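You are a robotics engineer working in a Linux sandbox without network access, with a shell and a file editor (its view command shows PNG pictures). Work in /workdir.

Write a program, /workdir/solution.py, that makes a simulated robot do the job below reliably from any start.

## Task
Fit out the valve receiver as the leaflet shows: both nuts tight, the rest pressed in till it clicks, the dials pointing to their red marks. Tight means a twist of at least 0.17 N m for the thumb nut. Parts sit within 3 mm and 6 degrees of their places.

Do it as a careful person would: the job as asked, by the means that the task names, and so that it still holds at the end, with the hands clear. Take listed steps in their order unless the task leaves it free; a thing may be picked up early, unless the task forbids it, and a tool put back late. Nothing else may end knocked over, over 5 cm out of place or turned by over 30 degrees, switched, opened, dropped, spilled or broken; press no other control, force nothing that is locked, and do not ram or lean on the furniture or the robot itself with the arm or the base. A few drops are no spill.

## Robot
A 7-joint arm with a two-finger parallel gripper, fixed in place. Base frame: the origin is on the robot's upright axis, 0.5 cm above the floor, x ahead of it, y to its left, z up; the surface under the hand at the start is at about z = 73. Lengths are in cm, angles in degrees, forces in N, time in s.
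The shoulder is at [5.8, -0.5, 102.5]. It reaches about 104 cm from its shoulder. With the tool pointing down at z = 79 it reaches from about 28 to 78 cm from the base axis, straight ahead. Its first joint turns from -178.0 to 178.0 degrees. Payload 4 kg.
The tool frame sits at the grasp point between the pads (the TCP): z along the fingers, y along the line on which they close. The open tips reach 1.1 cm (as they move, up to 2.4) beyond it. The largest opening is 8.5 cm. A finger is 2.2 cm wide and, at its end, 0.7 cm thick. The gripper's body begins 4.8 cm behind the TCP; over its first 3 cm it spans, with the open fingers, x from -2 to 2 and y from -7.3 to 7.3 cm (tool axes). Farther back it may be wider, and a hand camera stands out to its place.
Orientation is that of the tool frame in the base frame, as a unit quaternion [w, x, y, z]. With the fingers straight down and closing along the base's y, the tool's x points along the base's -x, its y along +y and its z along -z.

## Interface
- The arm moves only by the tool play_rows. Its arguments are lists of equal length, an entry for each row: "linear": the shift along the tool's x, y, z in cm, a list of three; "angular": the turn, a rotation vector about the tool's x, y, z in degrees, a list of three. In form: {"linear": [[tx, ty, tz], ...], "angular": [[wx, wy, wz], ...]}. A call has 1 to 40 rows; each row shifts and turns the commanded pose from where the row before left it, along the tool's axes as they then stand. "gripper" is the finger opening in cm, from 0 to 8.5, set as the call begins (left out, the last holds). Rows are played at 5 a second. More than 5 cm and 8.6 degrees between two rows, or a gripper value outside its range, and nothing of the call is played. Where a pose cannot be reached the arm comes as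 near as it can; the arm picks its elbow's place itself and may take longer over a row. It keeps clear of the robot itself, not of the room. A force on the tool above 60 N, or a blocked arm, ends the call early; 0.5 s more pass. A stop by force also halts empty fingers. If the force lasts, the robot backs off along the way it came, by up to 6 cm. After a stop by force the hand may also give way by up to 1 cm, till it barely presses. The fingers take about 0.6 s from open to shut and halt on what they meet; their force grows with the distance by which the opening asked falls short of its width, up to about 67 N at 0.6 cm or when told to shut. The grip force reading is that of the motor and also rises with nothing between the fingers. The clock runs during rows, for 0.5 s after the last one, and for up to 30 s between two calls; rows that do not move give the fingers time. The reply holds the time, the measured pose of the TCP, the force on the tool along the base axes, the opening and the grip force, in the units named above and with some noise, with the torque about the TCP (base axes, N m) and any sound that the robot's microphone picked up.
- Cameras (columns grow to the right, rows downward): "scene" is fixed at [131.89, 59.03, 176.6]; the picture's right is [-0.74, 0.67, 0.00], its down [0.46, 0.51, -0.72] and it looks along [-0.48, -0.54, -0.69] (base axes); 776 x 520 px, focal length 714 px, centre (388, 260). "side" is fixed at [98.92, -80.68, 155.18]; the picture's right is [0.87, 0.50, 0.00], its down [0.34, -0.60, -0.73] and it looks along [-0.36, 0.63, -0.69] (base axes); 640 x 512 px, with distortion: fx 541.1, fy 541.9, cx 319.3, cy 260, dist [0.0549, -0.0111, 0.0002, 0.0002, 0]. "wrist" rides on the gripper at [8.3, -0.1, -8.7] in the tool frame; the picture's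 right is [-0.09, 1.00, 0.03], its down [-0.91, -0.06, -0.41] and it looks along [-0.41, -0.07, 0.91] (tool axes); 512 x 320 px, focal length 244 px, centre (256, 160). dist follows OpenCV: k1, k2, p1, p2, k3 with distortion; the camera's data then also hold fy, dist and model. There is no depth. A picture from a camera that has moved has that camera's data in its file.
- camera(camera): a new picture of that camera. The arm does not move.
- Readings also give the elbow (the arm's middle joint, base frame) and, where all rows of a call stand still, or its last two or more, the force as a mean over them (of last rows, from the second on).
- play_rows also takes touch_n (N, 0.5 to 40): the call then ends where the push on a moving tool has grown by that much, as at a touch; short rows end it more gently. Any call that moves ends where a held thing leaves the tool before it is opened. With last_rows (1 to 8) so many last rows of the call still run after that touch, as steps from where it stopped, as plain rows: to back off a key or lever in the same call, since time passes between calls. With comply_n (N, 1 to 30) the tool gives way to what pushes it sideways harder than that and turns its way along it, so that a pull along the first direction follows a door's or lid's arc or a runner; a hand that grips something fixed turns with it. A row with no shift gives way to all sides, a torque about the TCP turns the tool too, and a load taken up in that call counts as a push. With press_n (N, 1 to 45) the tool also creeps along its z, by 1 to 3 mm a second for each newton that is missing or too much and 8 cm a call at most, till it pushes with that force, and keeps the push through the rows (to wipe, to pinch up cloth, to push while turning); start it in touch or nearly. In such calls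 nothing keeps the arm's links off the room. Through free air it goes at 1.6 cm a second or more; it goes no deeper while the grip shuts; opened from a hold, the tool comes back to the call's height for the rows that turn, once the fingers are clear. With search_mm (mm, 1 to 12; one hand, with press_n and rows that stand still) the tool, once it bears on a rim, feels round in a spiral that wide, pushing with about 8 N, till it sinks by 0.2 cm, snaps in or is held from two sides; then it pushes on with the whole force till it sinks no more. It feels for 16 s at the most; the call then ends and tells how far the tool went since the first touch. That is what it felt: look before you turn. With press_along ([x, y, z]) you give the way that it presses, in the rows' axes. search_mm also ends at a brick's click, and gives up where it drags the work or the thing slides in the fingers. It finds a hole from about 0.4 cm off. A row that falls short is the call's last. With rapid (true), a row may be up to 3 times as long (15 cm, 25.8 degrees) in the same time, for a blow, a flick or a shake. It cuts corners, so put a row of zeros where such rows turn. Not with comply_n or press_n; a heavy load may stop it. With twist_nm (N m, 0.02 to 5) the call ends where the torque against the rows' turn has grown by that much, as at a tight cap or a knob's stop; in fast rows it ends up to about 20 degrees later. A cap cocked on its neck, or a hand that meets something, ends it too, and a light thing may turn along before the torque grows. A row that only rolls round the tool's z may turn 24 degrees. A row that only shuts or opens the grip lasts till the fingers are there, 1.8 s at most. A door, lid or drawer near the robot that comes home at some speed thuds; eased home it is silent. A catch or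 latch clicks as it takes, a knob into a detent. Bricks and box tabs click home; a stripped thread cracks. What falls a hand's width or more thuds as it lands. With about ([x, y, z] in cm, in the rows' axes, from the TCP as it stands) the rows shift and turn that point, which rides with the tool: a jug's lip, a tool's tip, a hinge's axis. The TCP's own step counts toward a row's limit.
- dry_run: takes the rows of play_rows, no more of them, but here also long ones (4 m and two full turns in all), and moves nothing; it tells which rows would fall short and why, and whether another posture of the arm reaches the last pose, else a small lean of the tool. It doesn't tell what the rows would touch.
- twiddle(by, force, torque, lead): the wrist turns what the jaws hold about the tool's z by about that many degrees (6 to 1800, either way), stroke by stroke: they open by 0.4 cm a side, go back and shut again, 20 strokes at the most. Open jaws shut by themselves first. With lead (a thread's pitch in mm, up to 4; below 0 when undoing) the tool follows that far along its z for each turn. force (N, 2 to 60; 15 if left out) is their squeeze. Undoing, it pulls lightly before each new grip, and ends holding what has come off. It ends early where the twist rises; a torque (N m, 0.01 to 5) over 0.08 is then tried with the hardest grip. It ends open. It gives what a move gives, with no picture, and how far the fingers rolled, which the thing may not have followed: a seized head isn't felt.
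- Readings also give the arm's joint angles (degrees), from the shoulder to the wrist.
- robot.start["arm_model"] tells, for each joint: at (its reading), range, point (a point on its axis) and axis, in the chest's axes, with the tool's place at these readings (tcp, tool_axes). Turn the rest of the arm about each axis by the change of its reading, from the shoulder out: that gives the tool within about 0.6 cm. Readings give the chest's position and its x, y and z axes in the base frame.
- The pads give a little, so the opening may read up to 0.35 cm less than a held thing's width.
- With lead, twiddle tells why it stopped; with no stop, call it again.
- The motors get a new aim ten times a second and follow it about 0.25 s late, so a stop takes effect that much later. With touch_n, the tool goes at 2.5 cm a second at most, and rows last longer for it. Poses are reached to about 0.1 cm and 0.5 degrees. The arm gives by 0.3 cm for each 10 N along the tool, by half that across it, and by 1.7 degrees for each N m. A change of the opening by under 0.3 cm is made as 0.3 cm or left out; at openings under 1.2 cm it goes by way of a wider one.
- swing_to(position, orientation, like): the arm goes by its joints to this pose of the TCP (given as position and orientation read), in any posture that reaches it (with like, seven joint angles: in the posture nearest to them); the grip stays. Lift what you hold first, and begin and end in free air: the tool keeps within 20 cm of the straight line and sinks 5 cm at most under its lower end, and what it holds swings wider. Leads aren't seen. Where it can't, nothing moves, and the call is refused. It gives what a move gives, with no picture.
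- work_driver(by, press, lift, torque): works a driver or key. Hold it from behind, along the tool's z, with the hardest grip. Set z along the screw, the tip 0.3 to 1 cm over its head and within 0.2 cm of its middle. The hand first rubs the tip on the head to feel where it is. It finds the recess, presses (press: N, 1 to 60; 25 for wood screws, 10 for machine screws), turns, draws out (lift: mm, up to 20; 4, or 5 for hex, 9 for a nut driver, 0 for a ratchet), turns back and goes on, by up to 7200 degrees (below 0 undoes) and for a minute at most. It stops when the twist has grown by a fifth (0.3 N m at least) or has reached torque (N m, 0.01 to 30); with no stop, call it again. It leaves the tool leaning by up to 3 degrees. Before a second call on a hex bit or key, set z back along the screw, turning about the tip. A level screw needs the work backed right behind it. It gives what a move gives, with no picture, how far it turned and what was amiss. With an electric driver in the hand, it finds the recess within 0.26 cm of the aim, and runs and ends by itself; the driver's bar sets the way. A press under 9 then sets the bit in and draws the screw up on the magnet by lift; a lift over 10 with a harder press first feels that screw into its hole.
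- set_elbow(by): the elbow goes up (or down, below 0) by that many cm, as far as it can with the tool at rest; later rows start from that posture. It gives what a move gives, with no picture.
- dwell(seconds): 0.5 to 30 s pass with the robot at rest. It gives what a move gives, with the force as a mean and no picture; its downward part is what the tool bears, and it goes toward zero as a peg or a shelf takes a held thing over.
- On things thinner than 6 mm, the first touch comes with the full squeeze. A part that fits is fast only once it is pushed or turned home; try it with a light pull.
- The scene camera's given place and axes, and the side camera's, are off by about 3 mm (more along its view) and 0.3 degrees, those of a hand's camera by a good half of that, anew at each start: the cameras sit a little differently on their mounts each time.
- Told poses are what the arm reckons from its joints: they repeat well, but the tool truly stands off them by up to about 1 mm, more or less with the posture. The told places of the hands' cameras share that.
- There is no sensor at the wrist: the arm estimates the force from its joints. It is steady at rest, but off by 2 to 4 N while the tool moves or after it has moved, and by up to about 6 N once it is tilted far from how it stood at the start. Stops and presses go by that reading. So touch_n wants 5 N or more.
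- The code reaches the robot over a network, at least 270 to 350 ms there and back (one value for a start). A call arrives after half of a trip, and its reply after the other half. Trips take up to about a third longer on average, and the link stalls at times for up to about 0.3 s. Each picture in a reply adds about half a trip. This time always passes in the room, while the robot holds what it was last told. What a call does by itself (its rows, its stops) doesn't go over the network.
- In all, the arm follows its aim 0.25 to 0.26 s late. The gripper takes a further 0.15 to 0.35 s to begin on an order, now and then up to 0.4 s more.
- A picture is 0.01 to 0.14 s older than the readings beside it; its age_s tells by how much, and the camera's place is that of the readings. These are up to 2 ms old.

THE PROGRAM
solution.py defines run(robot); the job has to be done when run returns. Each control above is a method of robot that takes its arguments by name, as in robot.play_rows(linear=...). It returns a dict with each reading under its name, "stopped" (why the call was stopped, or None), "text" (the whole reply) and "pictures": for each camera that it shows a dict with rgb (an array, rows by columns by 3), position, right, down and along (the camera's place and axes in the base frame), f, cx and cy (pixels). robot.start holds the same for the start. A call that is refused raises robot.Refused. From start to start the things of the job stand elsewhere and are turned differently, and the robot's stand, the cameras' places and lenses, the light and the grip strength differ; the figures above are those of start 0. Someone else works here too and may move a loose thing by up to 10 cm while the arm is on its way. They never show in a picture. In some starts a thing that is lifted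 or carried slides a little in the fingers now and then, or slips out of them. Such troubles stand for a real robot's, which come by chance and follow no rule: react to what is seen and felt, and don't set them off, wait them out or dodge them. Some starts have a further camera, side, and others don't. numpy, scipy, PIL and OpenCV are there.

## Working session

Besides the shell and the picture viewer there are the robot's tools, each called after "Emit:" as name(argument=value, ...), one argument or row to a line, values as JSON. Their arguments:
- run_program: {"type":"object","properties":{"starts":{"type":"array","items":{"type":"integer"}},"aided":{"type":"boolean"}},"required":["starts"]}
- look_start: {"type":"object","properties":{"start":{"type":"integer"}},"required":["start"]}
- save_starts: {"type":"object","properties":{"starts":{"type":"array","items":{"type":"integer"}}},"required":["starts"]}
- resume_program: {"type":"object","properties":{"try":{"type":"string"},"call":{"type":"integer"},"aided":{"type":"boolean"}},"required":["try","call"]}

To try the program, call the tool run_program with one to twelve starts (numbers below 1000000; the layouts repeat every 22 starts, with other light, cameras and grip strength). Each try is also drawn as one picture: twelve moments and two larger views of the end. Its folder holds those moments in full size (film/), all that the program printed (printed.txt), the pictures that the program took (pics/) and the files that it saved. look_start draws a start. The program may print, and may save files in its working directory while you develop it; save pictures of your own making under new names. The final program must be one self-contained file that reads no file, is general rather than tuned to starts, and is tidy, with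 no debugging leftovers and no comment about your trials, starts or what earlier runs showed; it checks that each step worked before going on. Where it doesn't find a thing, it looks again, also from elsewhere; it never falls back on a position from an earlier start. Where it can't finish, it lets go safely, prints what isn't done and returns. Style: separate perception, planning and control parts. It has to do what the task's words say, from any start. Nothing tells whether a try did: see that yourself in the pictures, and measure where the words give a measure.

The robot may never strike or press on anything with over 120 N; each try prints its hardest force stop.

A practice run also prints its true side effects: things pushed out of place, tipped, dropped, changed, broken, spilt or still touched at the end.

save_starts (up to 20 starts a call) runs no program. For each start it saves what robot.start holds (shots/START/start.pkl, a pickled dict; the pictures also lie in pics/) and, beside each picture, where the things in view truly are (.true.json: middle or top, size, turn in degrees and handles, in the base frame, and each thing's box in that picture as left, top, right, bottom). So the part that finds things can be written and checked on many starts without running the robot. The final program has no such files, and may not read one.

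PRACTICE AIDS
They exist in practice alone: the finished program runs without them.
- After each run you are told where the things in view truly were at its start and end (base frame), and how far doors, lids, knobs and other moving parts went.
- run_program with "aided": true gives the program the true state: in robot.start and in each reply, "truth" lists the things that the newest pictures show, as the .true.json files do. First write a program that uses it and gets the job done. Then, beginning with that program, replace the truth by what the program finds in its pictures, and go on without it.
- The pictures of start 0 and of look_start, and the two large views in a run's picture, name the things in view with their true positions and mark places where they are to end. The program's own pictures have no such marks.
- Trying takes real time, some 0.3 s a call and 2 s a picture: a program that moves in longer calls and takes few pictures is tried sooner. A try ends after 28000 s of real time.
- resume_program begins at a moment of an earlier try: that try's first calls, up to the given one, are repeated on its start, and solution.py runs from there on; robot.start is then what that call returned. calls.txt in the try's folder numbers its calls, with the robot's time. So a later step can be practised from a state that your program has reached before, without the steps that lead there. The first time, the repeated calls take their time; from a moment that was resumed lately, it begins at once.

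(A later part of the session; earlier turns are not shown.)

```bash
cd /workdir && cat src/20_models.py src/30_vision.py
```

```text
# ======================================================================================
# What the hand, the cabinet and the parts look like
# ======================================================================================

# The ranges of hue, saturation and value in which each material shows.
ANY_HUE = (0, 360)
COLOURS = {
    "amber": [((27, 50), (0.55, 1), (0.5, 1))],
    "beech": [((22, 55), (0.2, 0.6), (0.4, 1))],
    "black": [((-20, 70), (0, 0.58), (0, 0.38)), (ANY_HUE, (0, 0.25), (0, 0.38)), (ANY_HUE, (0, 1), (0, 0.08))],
    "blue": [((206, 235), (0.35, 0.9), (0.3, 1))],
    "brass": [((25, 55), (0.6, 1), (0.25, 1)), ((30, 65), (0.25, 1), (0.8, 1)),
              (ANY_HUE, (0, 0.4), (0.98, 1))],
    "brown": [((0, 29), (0.45, 0.95), (0.12, 0.48))],
    "gold": [((33, 56), (0.55, 0.95), (0.4, 1))],
    "green": [((92, 145), (0.33, 0.8), (0.15, 0.85))],
    "maroon": [((-12, 18), (0.52, 1), (0.2, 0.78))],
    "mirror": [((-20, 70), (0, 0.6), (0, 0.26)), (ANY_HUE, (0, 0.25), (0, 0.35)), (ANY_HUE, (0, 1), (0, 0.15))],
    "orange": [((15, 40), (0.55, 1), (0.5, 1)), ((12, 30), (0.42, 1), (0.85, 1))],
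    "purple": [((250, 325), (0.2, 1), (0.1, 1))],
    "red": [((-12, 15), (0.6, 1), (0.35, 1))],
    "silver": [(ANY_HUE, (0, 0.18), (0.3, 1))],
    "steel": [(ANY_HUE, (0, 0.4), (0.22, 1))],
    "table": [((10, 62), (0.2, 0.85), (0.4, 1))],
    "teal": [((150, 202), (0.3, 0.85), (0.2, 0.9))],
    "walnut": [((10, 50), (0.3, 0.9), (0.1, 0.6))],
    "white": [(ANY_HUE, (0, 0.3), (0.5, 1))],
    "yellow": [((22, 45), (0.48, 0.88), (0.3, 0.9))],
}


def tip_reach(opening):
    """How far the finger tips stand beyond the TCP."""
    return np.sqrt(33.05 - (opening / 2 - 0.57) ** 2) - 3.3


def finger_blocks(opening):
    """Both fingers as boxes (low corner, high corner) in the tool frame."""
    side, tip = opening / 2, tip_reach(opening)
    one = np.array([[[-1.1, side, tip - 3.8], [1.1, side + 0.8, tip]],
                    [[-0.7, side, tip - 3.8], [0.7, side + 1.35, tip - 0.7]],
                    [[-1.35, side + 0.3, tip - 6.0], [1.35, side + 1.9, tip - 3.7]],
                    [[-1.35, side + 0.3, tip - 6.2], [1.35, side + 3.1, tip - 4.4]]])
    return np.concatenate([one, np.sort(one * [1, -1, 1], 1)])


def body_blocks(opening):
    """The rest of the hand: finger links, housing, cable box, wrist camera and the arm's own camera."""
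    side, tip = opening / 2, tip_reach(opening)
    blocks = [(-2, 2, side + 1.4, -8, tip - 4.6), (-1.4, 1.4, 0.55 * side + 5, -8, tip - 6.2),
              (-2, 2, 0.25 * side + 6.2, -10.5, -5.6), (-3.7, 3.7, 2.2, -17, -6.6), (-2.9, 2.9, 3.9, -17, -6.6),
              (-6.5, 0, 2.1, -13, -8), (0, 10.5, 2.0, -13.5, -7.6), (0, 7.3, 4.6, -19, -13.8)]
    return np.array([[[x0, -half, z0], [x1, half, z1]] for x0, x1, half, z0, z1 in blocks])


def pad_solids(opening):
    """The pads, each a rubber sheet on a plate with rounded tip corners."""
    outline = np.array([[1.1, -3.75], [1.1, -0.3], [1.0, -0.1], [0.8, 0], [-0.8, 0], [-1.0, -0.1],
                        [-1.1, -0.3], [-1.1, -3.75]]) + [0, tip_reach(opening)]
    rings = np.array([np.c_[outline, np.full(8, opening / 2 + depth)] for depth in (0, 0.12, 0.72)])
    return [Solid(rings @ np.c_[-side * X, Z, side * Y].T, ["black", "steel"]) for side in (1, -1)]


ONE_PIN = [(0, 0)]
TWO_PINS = [(-0.8, 0), (0.8, 0)]
FOUR_PINS = list(product((-0.6, 0.6), repeat=2))


def pins(pattern):
    return [lathe("steel", [(0.08, -1.0), (0.15, -0.8), (0.15, 0)], (x, y, 0)) for x, y in pattern]


def socket(material, size, x, y, pattern, bore):
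    return [box(material, (*size, 1.2), (x, y, 0))] + [disc("hole", bore, (x + a, y + b, 1.2)) for a, b in pattern]


def square_socket(material, side, height, x, y):
    return [box(material, (side, side, height), (x, y, 0)), box("hole", (1.24, 1.24, 0.004), (x, y, height))]


def cabinet_solids():
    solids = [box("black", (29.3, 15.35, 0.3), (0, 0, -0.3)), box("walnut", (29.9, 15.9, 5.0), (0, 0, -5.3))]
    for x in (-5.5, 0, 5.5):
        solids += socket("white", (3.26, 3.26), x, 5, FOUR_PINS, 0.17)
    for x, y in ((-2.8, 0.6), (2.8, 0.6), (-11.6, 6), (-11.6, 2)):
        solids += socket("white", (3.26, 1.66), x, y, TWO_PINS, 0.17)
    solids += socket("brass", (1.8, 1.8), 7.2, -4.4, ONE_PIN, 0.17) + square_socket("brass", 3.02, 1.7, -12, -2.8)
    for x in (-5.2, 1.8):
        solids += [lathe("brass", [(0.82, 0), (0.82, 0.2)], (x, -4.4, 0)),
                   lathe("brass", [(0.28, 0.2), (0.28, 1.4)], (x, -4.4, 0))]
    solids += [lathe("brass", [(0.25, 0), (0.25, 1.7)], (12, y, 0)) for y in (-5, 5)]
    return solids + [disc("brass", 0.26, (x, y, 0.08)) for x in (-14.1, 14.1) for y in (-7.1, 7.1)]


def board_solids():
    solids = [box("teal", (71.8, 23.5, 0.8), (0, 0, -0.8)), box("beech", (0.6, 1.8, 4.2), (25.35, 7.2, 0))]
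    for x in (-32.75, -26.05, -19.35):
        solids += socket("beech", (3, 3), x, 7, FOUR_PINS, 0.2)
    for x, y in ((-32.15, -6.8), (-25.75, -6.8), (-31.45, 0), (-21.95, 0)):
        solids += socket("beech", (3, 1.8), x, y, TWO_PINS, 0.2)
    solids += socket("beech", (1.6, 1.6), -19.45, -6.8, ONE_PIN, 0.2)
    return solids + square_socket("beech", 2.6, 1.5, 19.95, 7.2)


def leaflet_solids():
    return [box("white", (42, 0.1, 29.7), (0, 0, 0.3), turn(X * -30))]


def valve_solids(colour):
    profile = [(1.3, 0), (1.3, 2.15), (1.38, 2.7), (1.8, 4.6), (1.75, 5.58), (1.53, 6.3), (0.99, 7.05), (0.25, 7.45)]
    return [lathe(["brown"] + [colour] * 3 + ["mirror"] * 3, profile)] + pins(FOUR_PINS)


def coil_solids(colour, radius):
    ring = lathe(colour, [(radius, -0.7), (radius, 0.7)], (0, 0, radius + 1), turn(X * 90), 32)
    eyes = [disc("hole", radius - 1.25, (0, -0.7 * side, radius + 1), turn(X * 90 * side)) for side in (1, -1)]
    return [ring, box("brown", (2.9, 1.4, 1.25))] + eyes + pins(TWO_PINS)


def condenser_solids():
    def ring(x, y, bevel, z):
        half = np.array([[x, y - bevel, z], [x - bevel, y, z], [bevel - x, y, z], [-x, y - bevel, z]])
        return np.vstack([half, half * [-1, -1, 1]])

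    rings = [ring(1.24, 0.55, 0.01, 0), ring(1.38, 0.69, 0.14, 0.14), ring(1.38, 0.69, 0.14, 2.45), ring(1.24, 0.55, 0.01, 2.59)]
    return [Solid(rings, "blue")] + pins(TWO_PINS)


def pilot_solids():
    profile = [(0.7, 0), (0.7, 1.27), (0.8, 1.86), (0.6, 2.55), (0.25, 2.77)]
    return [lathe(["brass"] + ["amber"] * 3, profile)] + pins(ONE_PIN)


def nut_solids():
    return [lathe("brass", [(0.75, 0), (0.75, 0.5), (1.21, 0.63), (1.21, 1.78)]),
            disc("hole", 0.22, (0, 0, 1.78)), disc("hole", 0.22, (0, 0, 0), turn(X * 180))]


def dial_solids():
    return [lathe("brown", [(2.48, 0), (2.48, 0.12), (1.35, 0.5), (1.15, 2.12)], sides=32),
            box("white", (1.15, 0.27, 0.004), (0.54, 0, 2.17)),
            box("white", (1.05, 0.27, 0.004), (1.98, 0, 0.45), turn(Y * 10))]


def transformer_solids():
    return [box("steel", (2.6, 12.38, 0.36)), box("black", (4.12, 1.74, 3.82), (0, 0, 0.36)),
            box("yellow", (2.74, 3.14, 2.05), (0, 0, 1.26))] + [disc("hole", 0.28, (0, y, 0.36)) for y in (-5, 5)]


def horn_solids():
    """The horn's mouth opens along +x; each station is (x, z, bend, radius)."""
    stations = [(0, 1.4, 0, 0.71), (0, 3, 2, 0.71), (0.18, 4.3, 20, 0.81), (0.76, 5.4, 45, 0.93),
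                (1.45, 5.83, 60, 1.09), (2.4, 6.16, 72, 1.36), (3.6, 6.28, 86, 1.88), (4.5, 6.27, 90, 2.51),
                (5.3, 6.27, 90, 3.64), (5.41, 6.27, 90, 3.87), (5.52, 6.27, 90, 3.9), (5.53, 6.27, 90, 3.8)]
    rings = [Pose(turn(Y * bend), (x, 0, z))(circle(radius, 24)) for x, z, bend, radius in stations]
    neck = Solid(rings, ["maroon"] * 8 + ["brass"] * 2 + ["maroon"])
    return [neck, lathe("brass", [(1.08, 0), (1.08, 1.4)]), box("brass", (1.16, 1.16, 1.2), (0, 0, -1.2))]


@dataclass
class Pinch:
    """A place where the pads can hold a part, and the lines along which they get a firm hold there."""
    point: np.ndarray
    axes: list = None     # None for any line across a round part
    cost: float = 0.0     # infinite where the hold is only good enough for moving the part


@dataclass(eq=False)
class Kind:
    """A sort of part. Its frame has z up when it is fitted, and its origin where it meets its seat."""
    name: str
    solids: list
    cues: list        # the materials that give it away
    period: int       # the turn about z that leaves it the same; 0 for any
    rests: list       # turns from upright into the ways it may lie
    twins: list       # turns about its body's middle that leave it looking much the same
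    pinches: list
    depth: float = 1.0    # how far it goes into or onto its seat
    lever: float = 0.8    # how far its pins or holes stand from its axis

    @property
    def is_round(self):
        return all(pinch.axes is None for pinch in self.pinches)


def valve(colour):
    return Kind(f"{colour} valve", valve_solids(colour), [colour, "mirror"], 90, [X * 82],
                [Z * a for a in range(-36, 46, 9) if a], [Pinch(Z * 4.9), Pinch(Z * 1.2, None, 1.0)])


def coil(colour, radius):
    return Kind(f"{colour} coil", coil_solids(colour, radius), [colour], 180, [X * 90, Y * 80], [],
                [Pinch(Z * 2 * radius, [Y]), Pinch(np.array([radius - 1, 0, radius + 1.5]), [Y], 1.2),
                 Pinch(Z * (radius + 1), [X], 0.3),
                 Pinch(Z * (radius + 1), [turn(Y * a) @ X for a in (-20, 20)], 1.0)])


TRANSFORMER = Kind("transformer", transformer_solids(), ["black", "yellow"], 180, [Y * 90, X * 38], [],
                   [Pinch(Z * 3.0, [X]), Pinch(Z * 2.5, [Y], 0.2)], 1.7, 5)
NUT = Kind("thumb nut", nut_solids(), ["brass"], 0, [X * 90], [X * 180], [Pinch(Z * 1.3)], 1.3, 0)
CONDENSER = Kind("condenser", condenser_solids(), ["blue"], 180, [X * 90], [Y * 90, Y * 180, Y * 270],
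                 [Pinch(Z * 1.6, [X, Y])])
DIAL = Kind("dial", dial_solids(), ["brown"], 360, [X * 180, X * 125], [Z * a for a in range(12, 360, 12)],
            [Pinch(Z * 1.75)], 1.2, 0)
PILOT = Kind("pilot light", pilot_solids(), ["amber"], 0, [X * 88], [X * 180], [Pinch(Z * 1.5)], 1.0, 0)
HORN = Kind("horn", horn_solids(), ["maroon"], 360,
            [Y * 90] + [turn_vector(turn(X * 75 * side) @ turn(Z * 15 * side)) for side in (1, -1)], [],
            [Pinch(Z * 0.9), Pinch(Z * 3.0, None, 0.5), Pinch(np.array([0.4, 0, 5.0]), [Y], np.inf),
             Pinch(np.array([5.4, 0, 6.27]), [turn(X * a) @ Y for a in range(0, 180, 15)], np.inf)], 1.2)
ORANGE_COIL, GREEN_COIL = coil("orange", 2.1), coil("green", 2.7)
VALVES = RED_VALVE, GOLD_VALVE, SILVER_VALVE = valve("red"), valve("gold"), valve("silver")

# The leaflet's steps in order; for each part its seat (x, y, z, turn) on the cabinet.
STEPS = [
    [(TRANSFORMER, (12, 0, 0, 0))],
    [(NUT, (12, 5, 0.4, 0)), (NUT, (12, -5, 0.4, 0))],
    [(CONDENSER, (-2.8, 0.6, 1.2, 0)), (CONDENSER, (2.8, 0.6, 1.2, 0))],
    [(DIAL, (-5.2, -4.4, 0.2, 90)), (DIAL, (1.8, -4.4, 0.2, 90))],
    [(PILOT, (7.2, -4.4, 1.2, 0))],
    [(ORANGE_COIL, (-11.6, 2, 1.2, 0)), (GREEN_COIL, (-11.6, 6, 1.2, 0))],
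    [(GOLD_VALVE, (0, 5, 1.2, 0)), (RED_VALVE, (-5.5, 5, 1.2, 0)), (SILVER_VALVE, (5.5, 5, 1.2, 0))],
    [(HORN, (-12, -2.8, 1.7, -90))],
]

# The holders on the board in which parts can stand: which kinds they take, and their seats.
HOLDERS = [
    *[(VALVES, (x, 7, 1.2)) for x in (-32.75, -26.05, -19.35)],
    *[((CONDENSER, ORANGE_COIL, GREEN_COIL), (x, y, 1.2))
      for x, y in ((-32.15, -6.8), (-25.75, -6.8), (-31.45, 0), (-21.95, 0))],
    ((PILOT,), (-19.45, -6.8, 1.2)),
    ((HORN,), (19.95, 7.2, 1.5)),
]

# ======================================================================================
# Perception: pictures, and the fitting of shapes to them
# ======================================================================================


@dataclass
class Mount:
    """The wrist camera's pose in the tool frame, as told and as calibrated."""
    told: Pose
    true: Pose


class View:
    """One picture together with the pose of its camera."""

    def __init__(self, picture, mount=None, opening=None):
        axes = Rotation.from_matrix(np.c_[picture["right"], picture["down"], picture["along"]])
        self.camera = Pose(axes.as_matrix(), picture["position"])
        self.opening = opening
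        if mount:
            self.tool = self.camera @ mount.told.inverse
            self.camera = self.tool @ mount.true
        self.rgb = np.ascontiguousarray(picture["rgb"], np.uint8)
        self.focal = picture["f"]
        self.centre = np.array([picture["cx"], picture["cy"]]) - 0.5
        self.size = np.array(self.rgb.shape[1::-1])
        self.votes = {}

    def from_tool(self):
        """The same picture with the tool frame as its world."""
        view = copy(self)
        view.camera, view.tool = self.tool.inverse @ self.camera, Pose()
        return view

    def project(self, points):
        local = self.camera.inverse(points)
        return self.centre + self.focal * local[..., :2] / np.maximum(local[..., 2:], 1.0)

    def on_plane(self, pixels, height):
        """Where the rays through these pixels meet a level plane."""
        rays = np.c_[(pixels - self.centre) / self.focal, np.ones(len(pixels))] @ self.camera.R.T
        return self.camera.t + rays * (height - self.camera.t[2]) / np.minimum(rays[:, 2:], -1e-3)

    def shows(self, points, border=3):
        """Whether points lie in the picture and not behind the fingers."""
        pixels = self.project(points)
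        shown = ((pixels >= border) & (pixels < self.size - 1 - border)).all(-1)
        if self.opening is not None:
            between = np.abs(self.tool.inverse(points)[..., 1]) < self.opening / 2 - 0.1
            column, row = np.moveaxis(np.clip(pixels, 0, self.size - 1).astype(int), -1, 0)
            shown &= between | ~self.finger_mask[row, column]
        return shown

    def shadow(self, clouds):
        """The pixels covered by the convex hulls of these clouds of points."""
        mask = np.zeros(self.rgb.shape[:2], np.uint8)
        for cloud in clouds:
            if (self.camera.inverse(cloud)[:, 2] > 1).any():
                cv2.fillConvexPoly(mask, cv2.convexHull(self.project(cloud).astype(np.int32)), 1)
        return mask

    @cached_property
    def finger_mask(self):
        blocks = [] if self.opening is None else finger_blocks(self.opening)
        return cv2.dilate(self.shadow(self.tool(corners(block)) for block in blocks), np.ones((7, 7))) > 0

    def uncovered(self, bodies, within=None):
        """Which cells of a map of votes show neither these placed shapes nor the fingers."""
        free = (self.shadow(pose(cloud) for shape, pose in bodies for cloud in shape.hulls) == 0) & ~self.finger_mask
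        return np.pad(free if within is None else free & (self.shadow([within]) > 0), 1)

    @cached_property
    def tones(self):
        """Lightness and two colour differences, scaled so that equal steps are equally telling."""
        red, green, blue = np.moveaxis((self.rgb.astype(np.float32) / 255 + 0.02) ** 0.75, -1, 0)
        tones = np.dstack([(red + green + blue) / 3, red - green, 0.7 * ((red + green) / 2 - blue)])
        return cv2.GaussianBlur(tones, (0, 0), 0.6)

    @cached_property
    def hsv(self):
        return cv2.split(cv2.cvtColor(cv2.GaussianBlur(self.rgb, (0, 0), 0.7), cv2.COLOR_RGB2HSV_FULL))

    @cached_property
    def table(self):
        """For each pixel, from 0 to 100, whether it has the wood colour that rules the picture's middle."""
        hue, saturation, value = (channel.astype(np.float32) for channel in self.hsv)
        chroma = np.dstack(cv2.polarToCart(saturation, hue * np.float32(np.pi / 128)))
        row, column = np.nonzero(cv2.erode(self.likeness("table") * ~self.finger_mask, np.ones((15, 15))) > 0.5)
        if len(row) < 4000:
            return np.zeros(hue.shape, np.uint8)
        pick = even_picks(np.exp(-0.5 * (norm(np.c_[column, row] - self.centre) / 80) ** 2), 2000)
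        samples, bright = chroma[row[pick], column[pick]], value[row[pick], column[pick]]
        near = norm(samples - np.median(samples, 0)) < 40
        for _ in range(4):
            distance = norm(samples - samples[near].mean(0))
            near = distance <= max(20, np.percentile(distance, 20))
        whiten = np.linalg.cholesky(np.linalg.inv(np.cov(samples[near].T) + 16 * np.eye(2))).astype(np.float32)
        alike = np.clip(2.2 - norm((chroma - samples[near].mean(0)) @ whiten) / 2, 0, 1)
        return (100 * alike * np.interp(value / np.median(bright[near]), [0.3, 0.55, 1.15, 1.4], [0, 1, 1, 0])).astype(np.uint8)

    @cached_property
    def edge_votes(self):
        """For eight directions and each pixel, from 0 to 100, whether an edge runs that way close by."""
        across, down = (cv2.Sobel(self.tones, -1, *order, scale=1 / 8) for order in ((1, 0), (0, 1)))
        xx, yy, xy = dot(across, across), dot(down, down), dot(across, down)
        votes = []
        for angle in np.arange(8) * np.pi / 4:
            bias = float(np.cos(angle)) * (yy - xx) / 2 - float(np.sin(angle)) * xy
            strength = np.maximum(np.sqrt(np.abs((xx + yy) / 2 + bias)) - np.sqrt(np.abs((xx + yy) / 2 - bias)) - 0.006, 0)
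            clarity = cv2.GaussianBlur(100 * strength / (strength + 0.03), (0, 0), 0.7)
            votes.append(np.pad(np.where(self.finger_mask, 0, clarity).astype(np.uint8), 1))
        return np.array(votes)

    def likeness(self, material):
        """For each pixel, from 0 to 1, whether it has this material's colour."""
        steps, best = np.arange(256, dtype=np.float32), 0
        for hue, saturation, value in COLOURS[material]:
            beyond = [(np.abs(wrap(steps * 360 / 256 - sum(hue) / 2)) - (hue[1] - hue[0]) / 2) / 8]
            beyond += [np.maximum(low - steps / 255, steps / 255 - high) / 0.12 for low, high in (saturation, value)]
            h, s, v = (cv2.LUT(channel, np.clip(1 - excess, 0, 1)) for channel, excess in zip(self.hsv, beyond))
            best = np.maximum(best, h * s * v)
        return best

    def vote(self, material):
        """For each pixel, from -100 to 100, whether it speaks for this material; 0 where nothing is seen."""
        if material not in self.votes:
            vote = cv2.GaussianBlur(self.likeness(material) * (200 - self.table * np.float32(1.2)) - 100, (0, 0), 0.8)
            self.votes[material] = np.pad(np.where(self.finger_mask, 0, vote).astype(np.int8), 1)
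        return self.votes[material]

    def cells(self, pixels):
        """The rows and columns of pixels in a map of votes."""
        return tuple(np.clip(pixels[..., k] + 1.5, 0, self.size[k] + 1).astype(int) for k in (1, 0))

    def nearest_edges(self, pixels, normals, reach):
        """Along each normal, the distance to the most likely edge and how clear it is (0 to 1)."""
        step = max(0.5, reach / 6)
        offsets = np.arange(-14, 15) * step
        lines = pixels[:, None] + normals[:, None] * offsets[:, None]
        aside = normals[:, None, ::-1] * [0.6, -0.6]
        one, other = (cv2.remap(self.tones, (lines + shift).astype(np.float32), None, cv2.INTER_CUBIC,
                                borderMode=cv2.BORDER_REPLICATE) for shift in (aside, -aside))
        middle = (one + other) / 2
        slope = norm(middle[:, 2:] - middle[:, :-2]) / min(2 * step, 2.0)
        skew = norm(one - other)[:, 2:-2] / 1.2
        before, here, after = slope[:, :-2], slope[:, 1:-1], slope[:, 2:]
        strength = np.maximum(here - 1.5 * skew - 0.002, 0) * ((here >= before) & (here > after))
        clarity = strength / (strength + 0.02)
        best = np.argmax(clarity * np.exp(-0.5 * (offsets[2:-2] / reach) ** 2), 1)
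        pick = np.arange(len(best)), best
        bend = np.minimum(before[pick] + after[pick] - 2 * here[pick], -1e-9)
        return offsets[best + 2] + step * np.clip((before[pick] - after[pick]) / (2 * bend), -1, 1), clarity[pick]


class Tracing:
    """The edges of a shape that one view should show, and their match with the picture."""

    def __init__(self, shape, pose, view, screens=()):
        points, spans, materials, crease = shape.outline(pose.inverse(view.camera.t))
        keep = view.shows(pose(points))
        for screen, placed in screens:
            keep &= ~screen.hides(placed.inverse(pose(points)), placed.inverse(view.camera.t))
        self.view, self.points, self.spans = view, points[keep], spans[keep]
        self.materials, self.share = materials[keep], keep.sum() / (len(keep) + 1e-9)
        self.trust = np.where(crease[keep], 0.4, 1.0)

    def match(self, pose, reach):
        """Pixel distances to the picture's edges, their change with a shift, lengths and clarity."""
        view, placed = self.view, pose(self.points)
        pixels = view.project(placed)
        along = view.project(pose(self.points + self.spans)) - pixels
        normals = unit(along)[:, ::-1] * [-1, 1]
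        misses, clarity = view.nearest_edges(pixels, normals, reach)
        local = view.camera.inverse(placed)
        inward = -dot(normals, local[:, :2]) / local[:, 2]
        rates = np.c_[normals, inward] @ view.camera.R.T * view.focal / local[:, 2:]
        return misses, rates, np.minimum(norm(along), 6) * self.trust, clarity

    def evidence(self, pose):
        """How much more of the outline lies on edges than chance gives, relative to its rim's length."""
        misses, _, lengths, clarity = self.match(pose, 1.5)
        pixels = self.view.project(pose(self.points))
        crowding = np.maximum(1 - norm(pixels[:, None] - pixels) / 3, 0) @ lengths / np.maximum(lengths, 3)
        rim = cv2.arcLength(cv2.convexHull(pixels.astype(np.float32)), True)
        return lengths / np.maximum(crowding, 1) @ (clarity / (1 + (misses / 1.2) ** 2) ** 2 - 0.2) / (rim + 5)

    def contrast(self, pose):
        """From -1 to 1, how well each material's colour ends where its outline does."""
        pixels = self.view.project(pose(self.points))
        along = self.view.project(pose(self.points + self.spans)) - pixels
        outward, total = unit(along)[:, ::-1] * [-2, 2], 0.0
        lengths = norm(along) * (self.trust == 1) * (self.materials != "hole")
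        for material in set(self.materials) - {"hole"}:
            vote, own = self.view.vote(material), self.materials == material
            inner, outer = (vote[self.view.cells(pixels[own] + side * outward[own])] / 200 for side in (-1, 1))
            total += lengths[own] @ (inner - outer)
        return total / (lengths.sum() + 5)


@dataclass
class Fit:
    """A fitted pose, the share of edges that the pictures bear out, and what stays uncertain."""
    pose: Pose
    support: float
    doubt: np.ndarray
    growth: float


def fit_edges(shape, pose, views, doubt, reaches=(5, 4, 3, 2, 1.5, 1.2), screens=(), frame=None):
    """Moves a shape until its edges lie on those in the views.

    doubt is how far the given pose may be off: shifts along and turns about the axes of frame
    (the shape's own if left out) and, if given, its relative size. reaches are search widths in pixels.
    """
    frame = frame or Pose(pose.R, pose(shape.middle))
    prior = np.diag(np.r_[doubt, 1e-5][:7] ** -2.0)
    moved, information, support = np.zeros(7), prior, 0.0
    for reach in reaches:
        tracings = [t for t in (Tracing(shape, pose, view, screens) for view in views) if len(t.points)]
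        if not tracings:
            break
        grown = Pose(pose.R * (1 + moved[6]), pose.t)
        misses, rates, lengths, clarity = map(np.concatenate, zip(*(t.match(grown, reach) for t in tracings)))
        points = grown(np.vstack([t.points for t in tracings]))
        slopes = np.c_[rates @ frame.R, np.radians(np.cross(points - frame.t, rates) @ frame.R),
                       dot(rates, points - pose.t)]
        step = np.zeros(7)
        for width in np.geomspace(1.5 * reach, max(0.4 * reach, 0.8), 5):
            agreement = clarity / (1 + ((misses - slopes @ step) / width) ** 2) ** 2
            weighted = slopes.T * (lengths * agreement / width ** 2)
            information = weighted @ slopes + prior
            step = np.linalg.solve(information, weighted @ misses - prior @ moved)
        moved += step
        pose = pose.turned(turn(frame.R @ step[3:6]), frame.t).shifted(frame.R @ step[:3])
        frame = frame.shifted(frame.R @ step[:3])
        support = lengths @ agreement / (lengths.sum() + 10)
    return Fit(pose, support, np.sqrt(np.diag(np.linalg.inv(information)))[:6], 1 + moved[6])


def rough_scores(shape, rotations, middles, views):
    """How well the views' colours (-1 to 1) and edges (0 to 1) suit a shape, for many placements."""
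    points, labels, names = shape.patches
    colours, edges = np.zeros((2, len(middles)))
    for view in views:
        side = np.argmax(np.einsum("kij,ki->kj", rotations, view.camera.t - middles) @ DIRECTIONS.T, 1)
        turned = (np.swapaxes(rotations, 1, 2) @ view.camera.R).astype(np.float32)
        origins = view.camera.inverse(middles - rotations @ shape.middle).astype(np.float32)
        local = np.concatenate([shape.sketches[side], points[side]], 1) @ turned + origins[:, None]
        pixels = view.centre + view.focal * local[..., :2] / np.maximum(local[..., 2:], 0.1)
        starts, ends, inner = np.split(pixels, [SKETCH, 2 * SKETCH], 1)
        colours += np.array([view.vote(name) for name in names])[(labels[side], *view.cells(inner))].mean(1)
        run = np.rint(np.arctan2(*(ends - starts).T[::-1]).T * 8 / np.pi).astype(int) % 8
        edges += view.edge_votes[(run, *view.cells(starts))].mean(1)
    return np.array([colours, edges]) / 100 / max(len(views), 1)


def fit_roughly(shape, seeds, views, shift, angle, give_up=-1.0):
    """The best score near the seed poses and its pose, by a narrowing random search."""
    random = np.random.default_rng(0)
    rotations, middles = np.array([seed.R for seed in seeds]), np.array([seed(shape.middle) for seed in seeds])
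    heights = middles[:, 2]
    for spread, survivors in zip(0.72 ** np.arange(7), (12, 8, 5, 3, 2, 1, 1)):
        brood = max(150 // len(middles), 3)
        parents = np.repeat(np.arange(len(middles)), brood)
        noise = random.normal(size=(len(parents), 6)) * spread * (np.arange(len(parents)) % brood > 0)[:, None]
        rotations = turn(noise[:, 3:] * angle) @ rotations[parents]
        middles, heights = middles[parents] + noise[:, :3] * shift, heights[parents]
        scores = [0.5, 1] @ rough_scores(shape, rotations, middles, views) - 0.03 * (middles[:, 2] - heights) ** 2
        best = scores.reshape(-1, brood).argmax(1) + np.arange(0, len(parents), brood)
        best = best[np.argsort(-scores[best])[:survivors]]
        rotations, middles, heights = rotations[best], middles[best], heights[best]
        if scores[best[0]] < give_up:
            break
    return scores[best[0]], Pose(rotations[0], middles[0]) @ Pose(t=-shape.middle)


ROLLS = np.arange(-45, 45)


def pin_marks(shape, pose, view):
    """For each of the ROLLS about its axis, by how much a valve's pins cover pixels unlike those round them."""
    def covered(clouds):
        mask = np.zeros((96, 96), np.uint8)
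        for cloud in clouds:
            cv2.fillConvexPoly(mask, cv2.convexHull(np.int32(16 * (zoom * view.project(cloud) + offset))), 1, shift=4)
        return mask

    body, *prongs = (solid.rings.reshape(-1, 3) for solid in shape.solids)
    middle = pose(-0.4 * Z)
    zoom = 24 * view.camera.inverse(middle)[2] / view.focal
    offset = 48 - zoom * view.project(middle)
    tones, shown = (cv2.warpAffine(image, np.c_[zoom * np.eye(2), offset], (96, 96))
                    for image in (view.tones, np.float32(~view.finger_mask)))
    masks = np.array([covered(pose(prong @ R.T) for prong in prongs) for R in turn(np.outer(ROLLS, Z))])
    swept = masks.max(0) * (shown > 0.9)
    if pose.inverse(view.camera.t)[2] > 0:
        swept *= 1 - covered([pose(body)])
    border = cv2.dilate(swept, np.ones((9, 9))) > cv2.dilate(swept, np.ones((5, 5)))
    if swept.sum() < 100:
        return np.zeros(len(ROLLS))
    features = np.dstack([tones, *np.mgrid[:96, :96] * 0.0006])
    distances = cKDTree(features[border]).query(features[swept > 0], [8])[0][:, 0]
    strange = distances / (distances + 0.06)
    votes = np.zeros((96, 96), np.float32)
    votes[swept > 0] = (strange - np.percentile(strange, [15, 85]).mean()) / 100
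    return np.max([np.tensordot(masks, np.roll(votes, shift, (0, 1))) - 0.004 * dot(shift, shift)
                   for shift in product(range(-3, 4), repeat=2)], 0)


def fit_roll(shape, pose, views, trust=0.0):
    """A valve's pose, turned about its axis to where the views show its pins; trust speaks for the given turn."""
    marks = -np.minimum((ROLLS / 15) ** 2, trust + 0.001)
    for view in views:
        marks += pin_marks(shape, fit_edges(shape, pose, [view], [0.1, 0.1, 0.1, 1, 1, 0.001], (2, 1.5, 1.2)).pose, view)
    return pose @ Pose(turn(Z * ROLLS[marks.argmax()]))


def calibrate_mount(told, pictures, opening):
    """The wrist camera's true pose in the tool frame, from where its pictures show the pads."""
    view = View(pictures[0])
    view.camera = told
    view.rgb = np.sqrt(255 * np.mean([picture["rgb"] for picture in pictures], 0))
    pads = Shape(pad_solids(opening))
    fits = [fit_edges(pads, Pose(t=shift), [view], [0.3] * 3 + [0.17] * 3, (6, 5, 4, 3, 2, 1.5, 1),
                      frame=Pose(t=told.t)) for shift in product((-0.2, 0.2), repeat=3)]
    return Mount(told, max(fits, key=lambda fit: fit.support).pose.inverse @ told)
```

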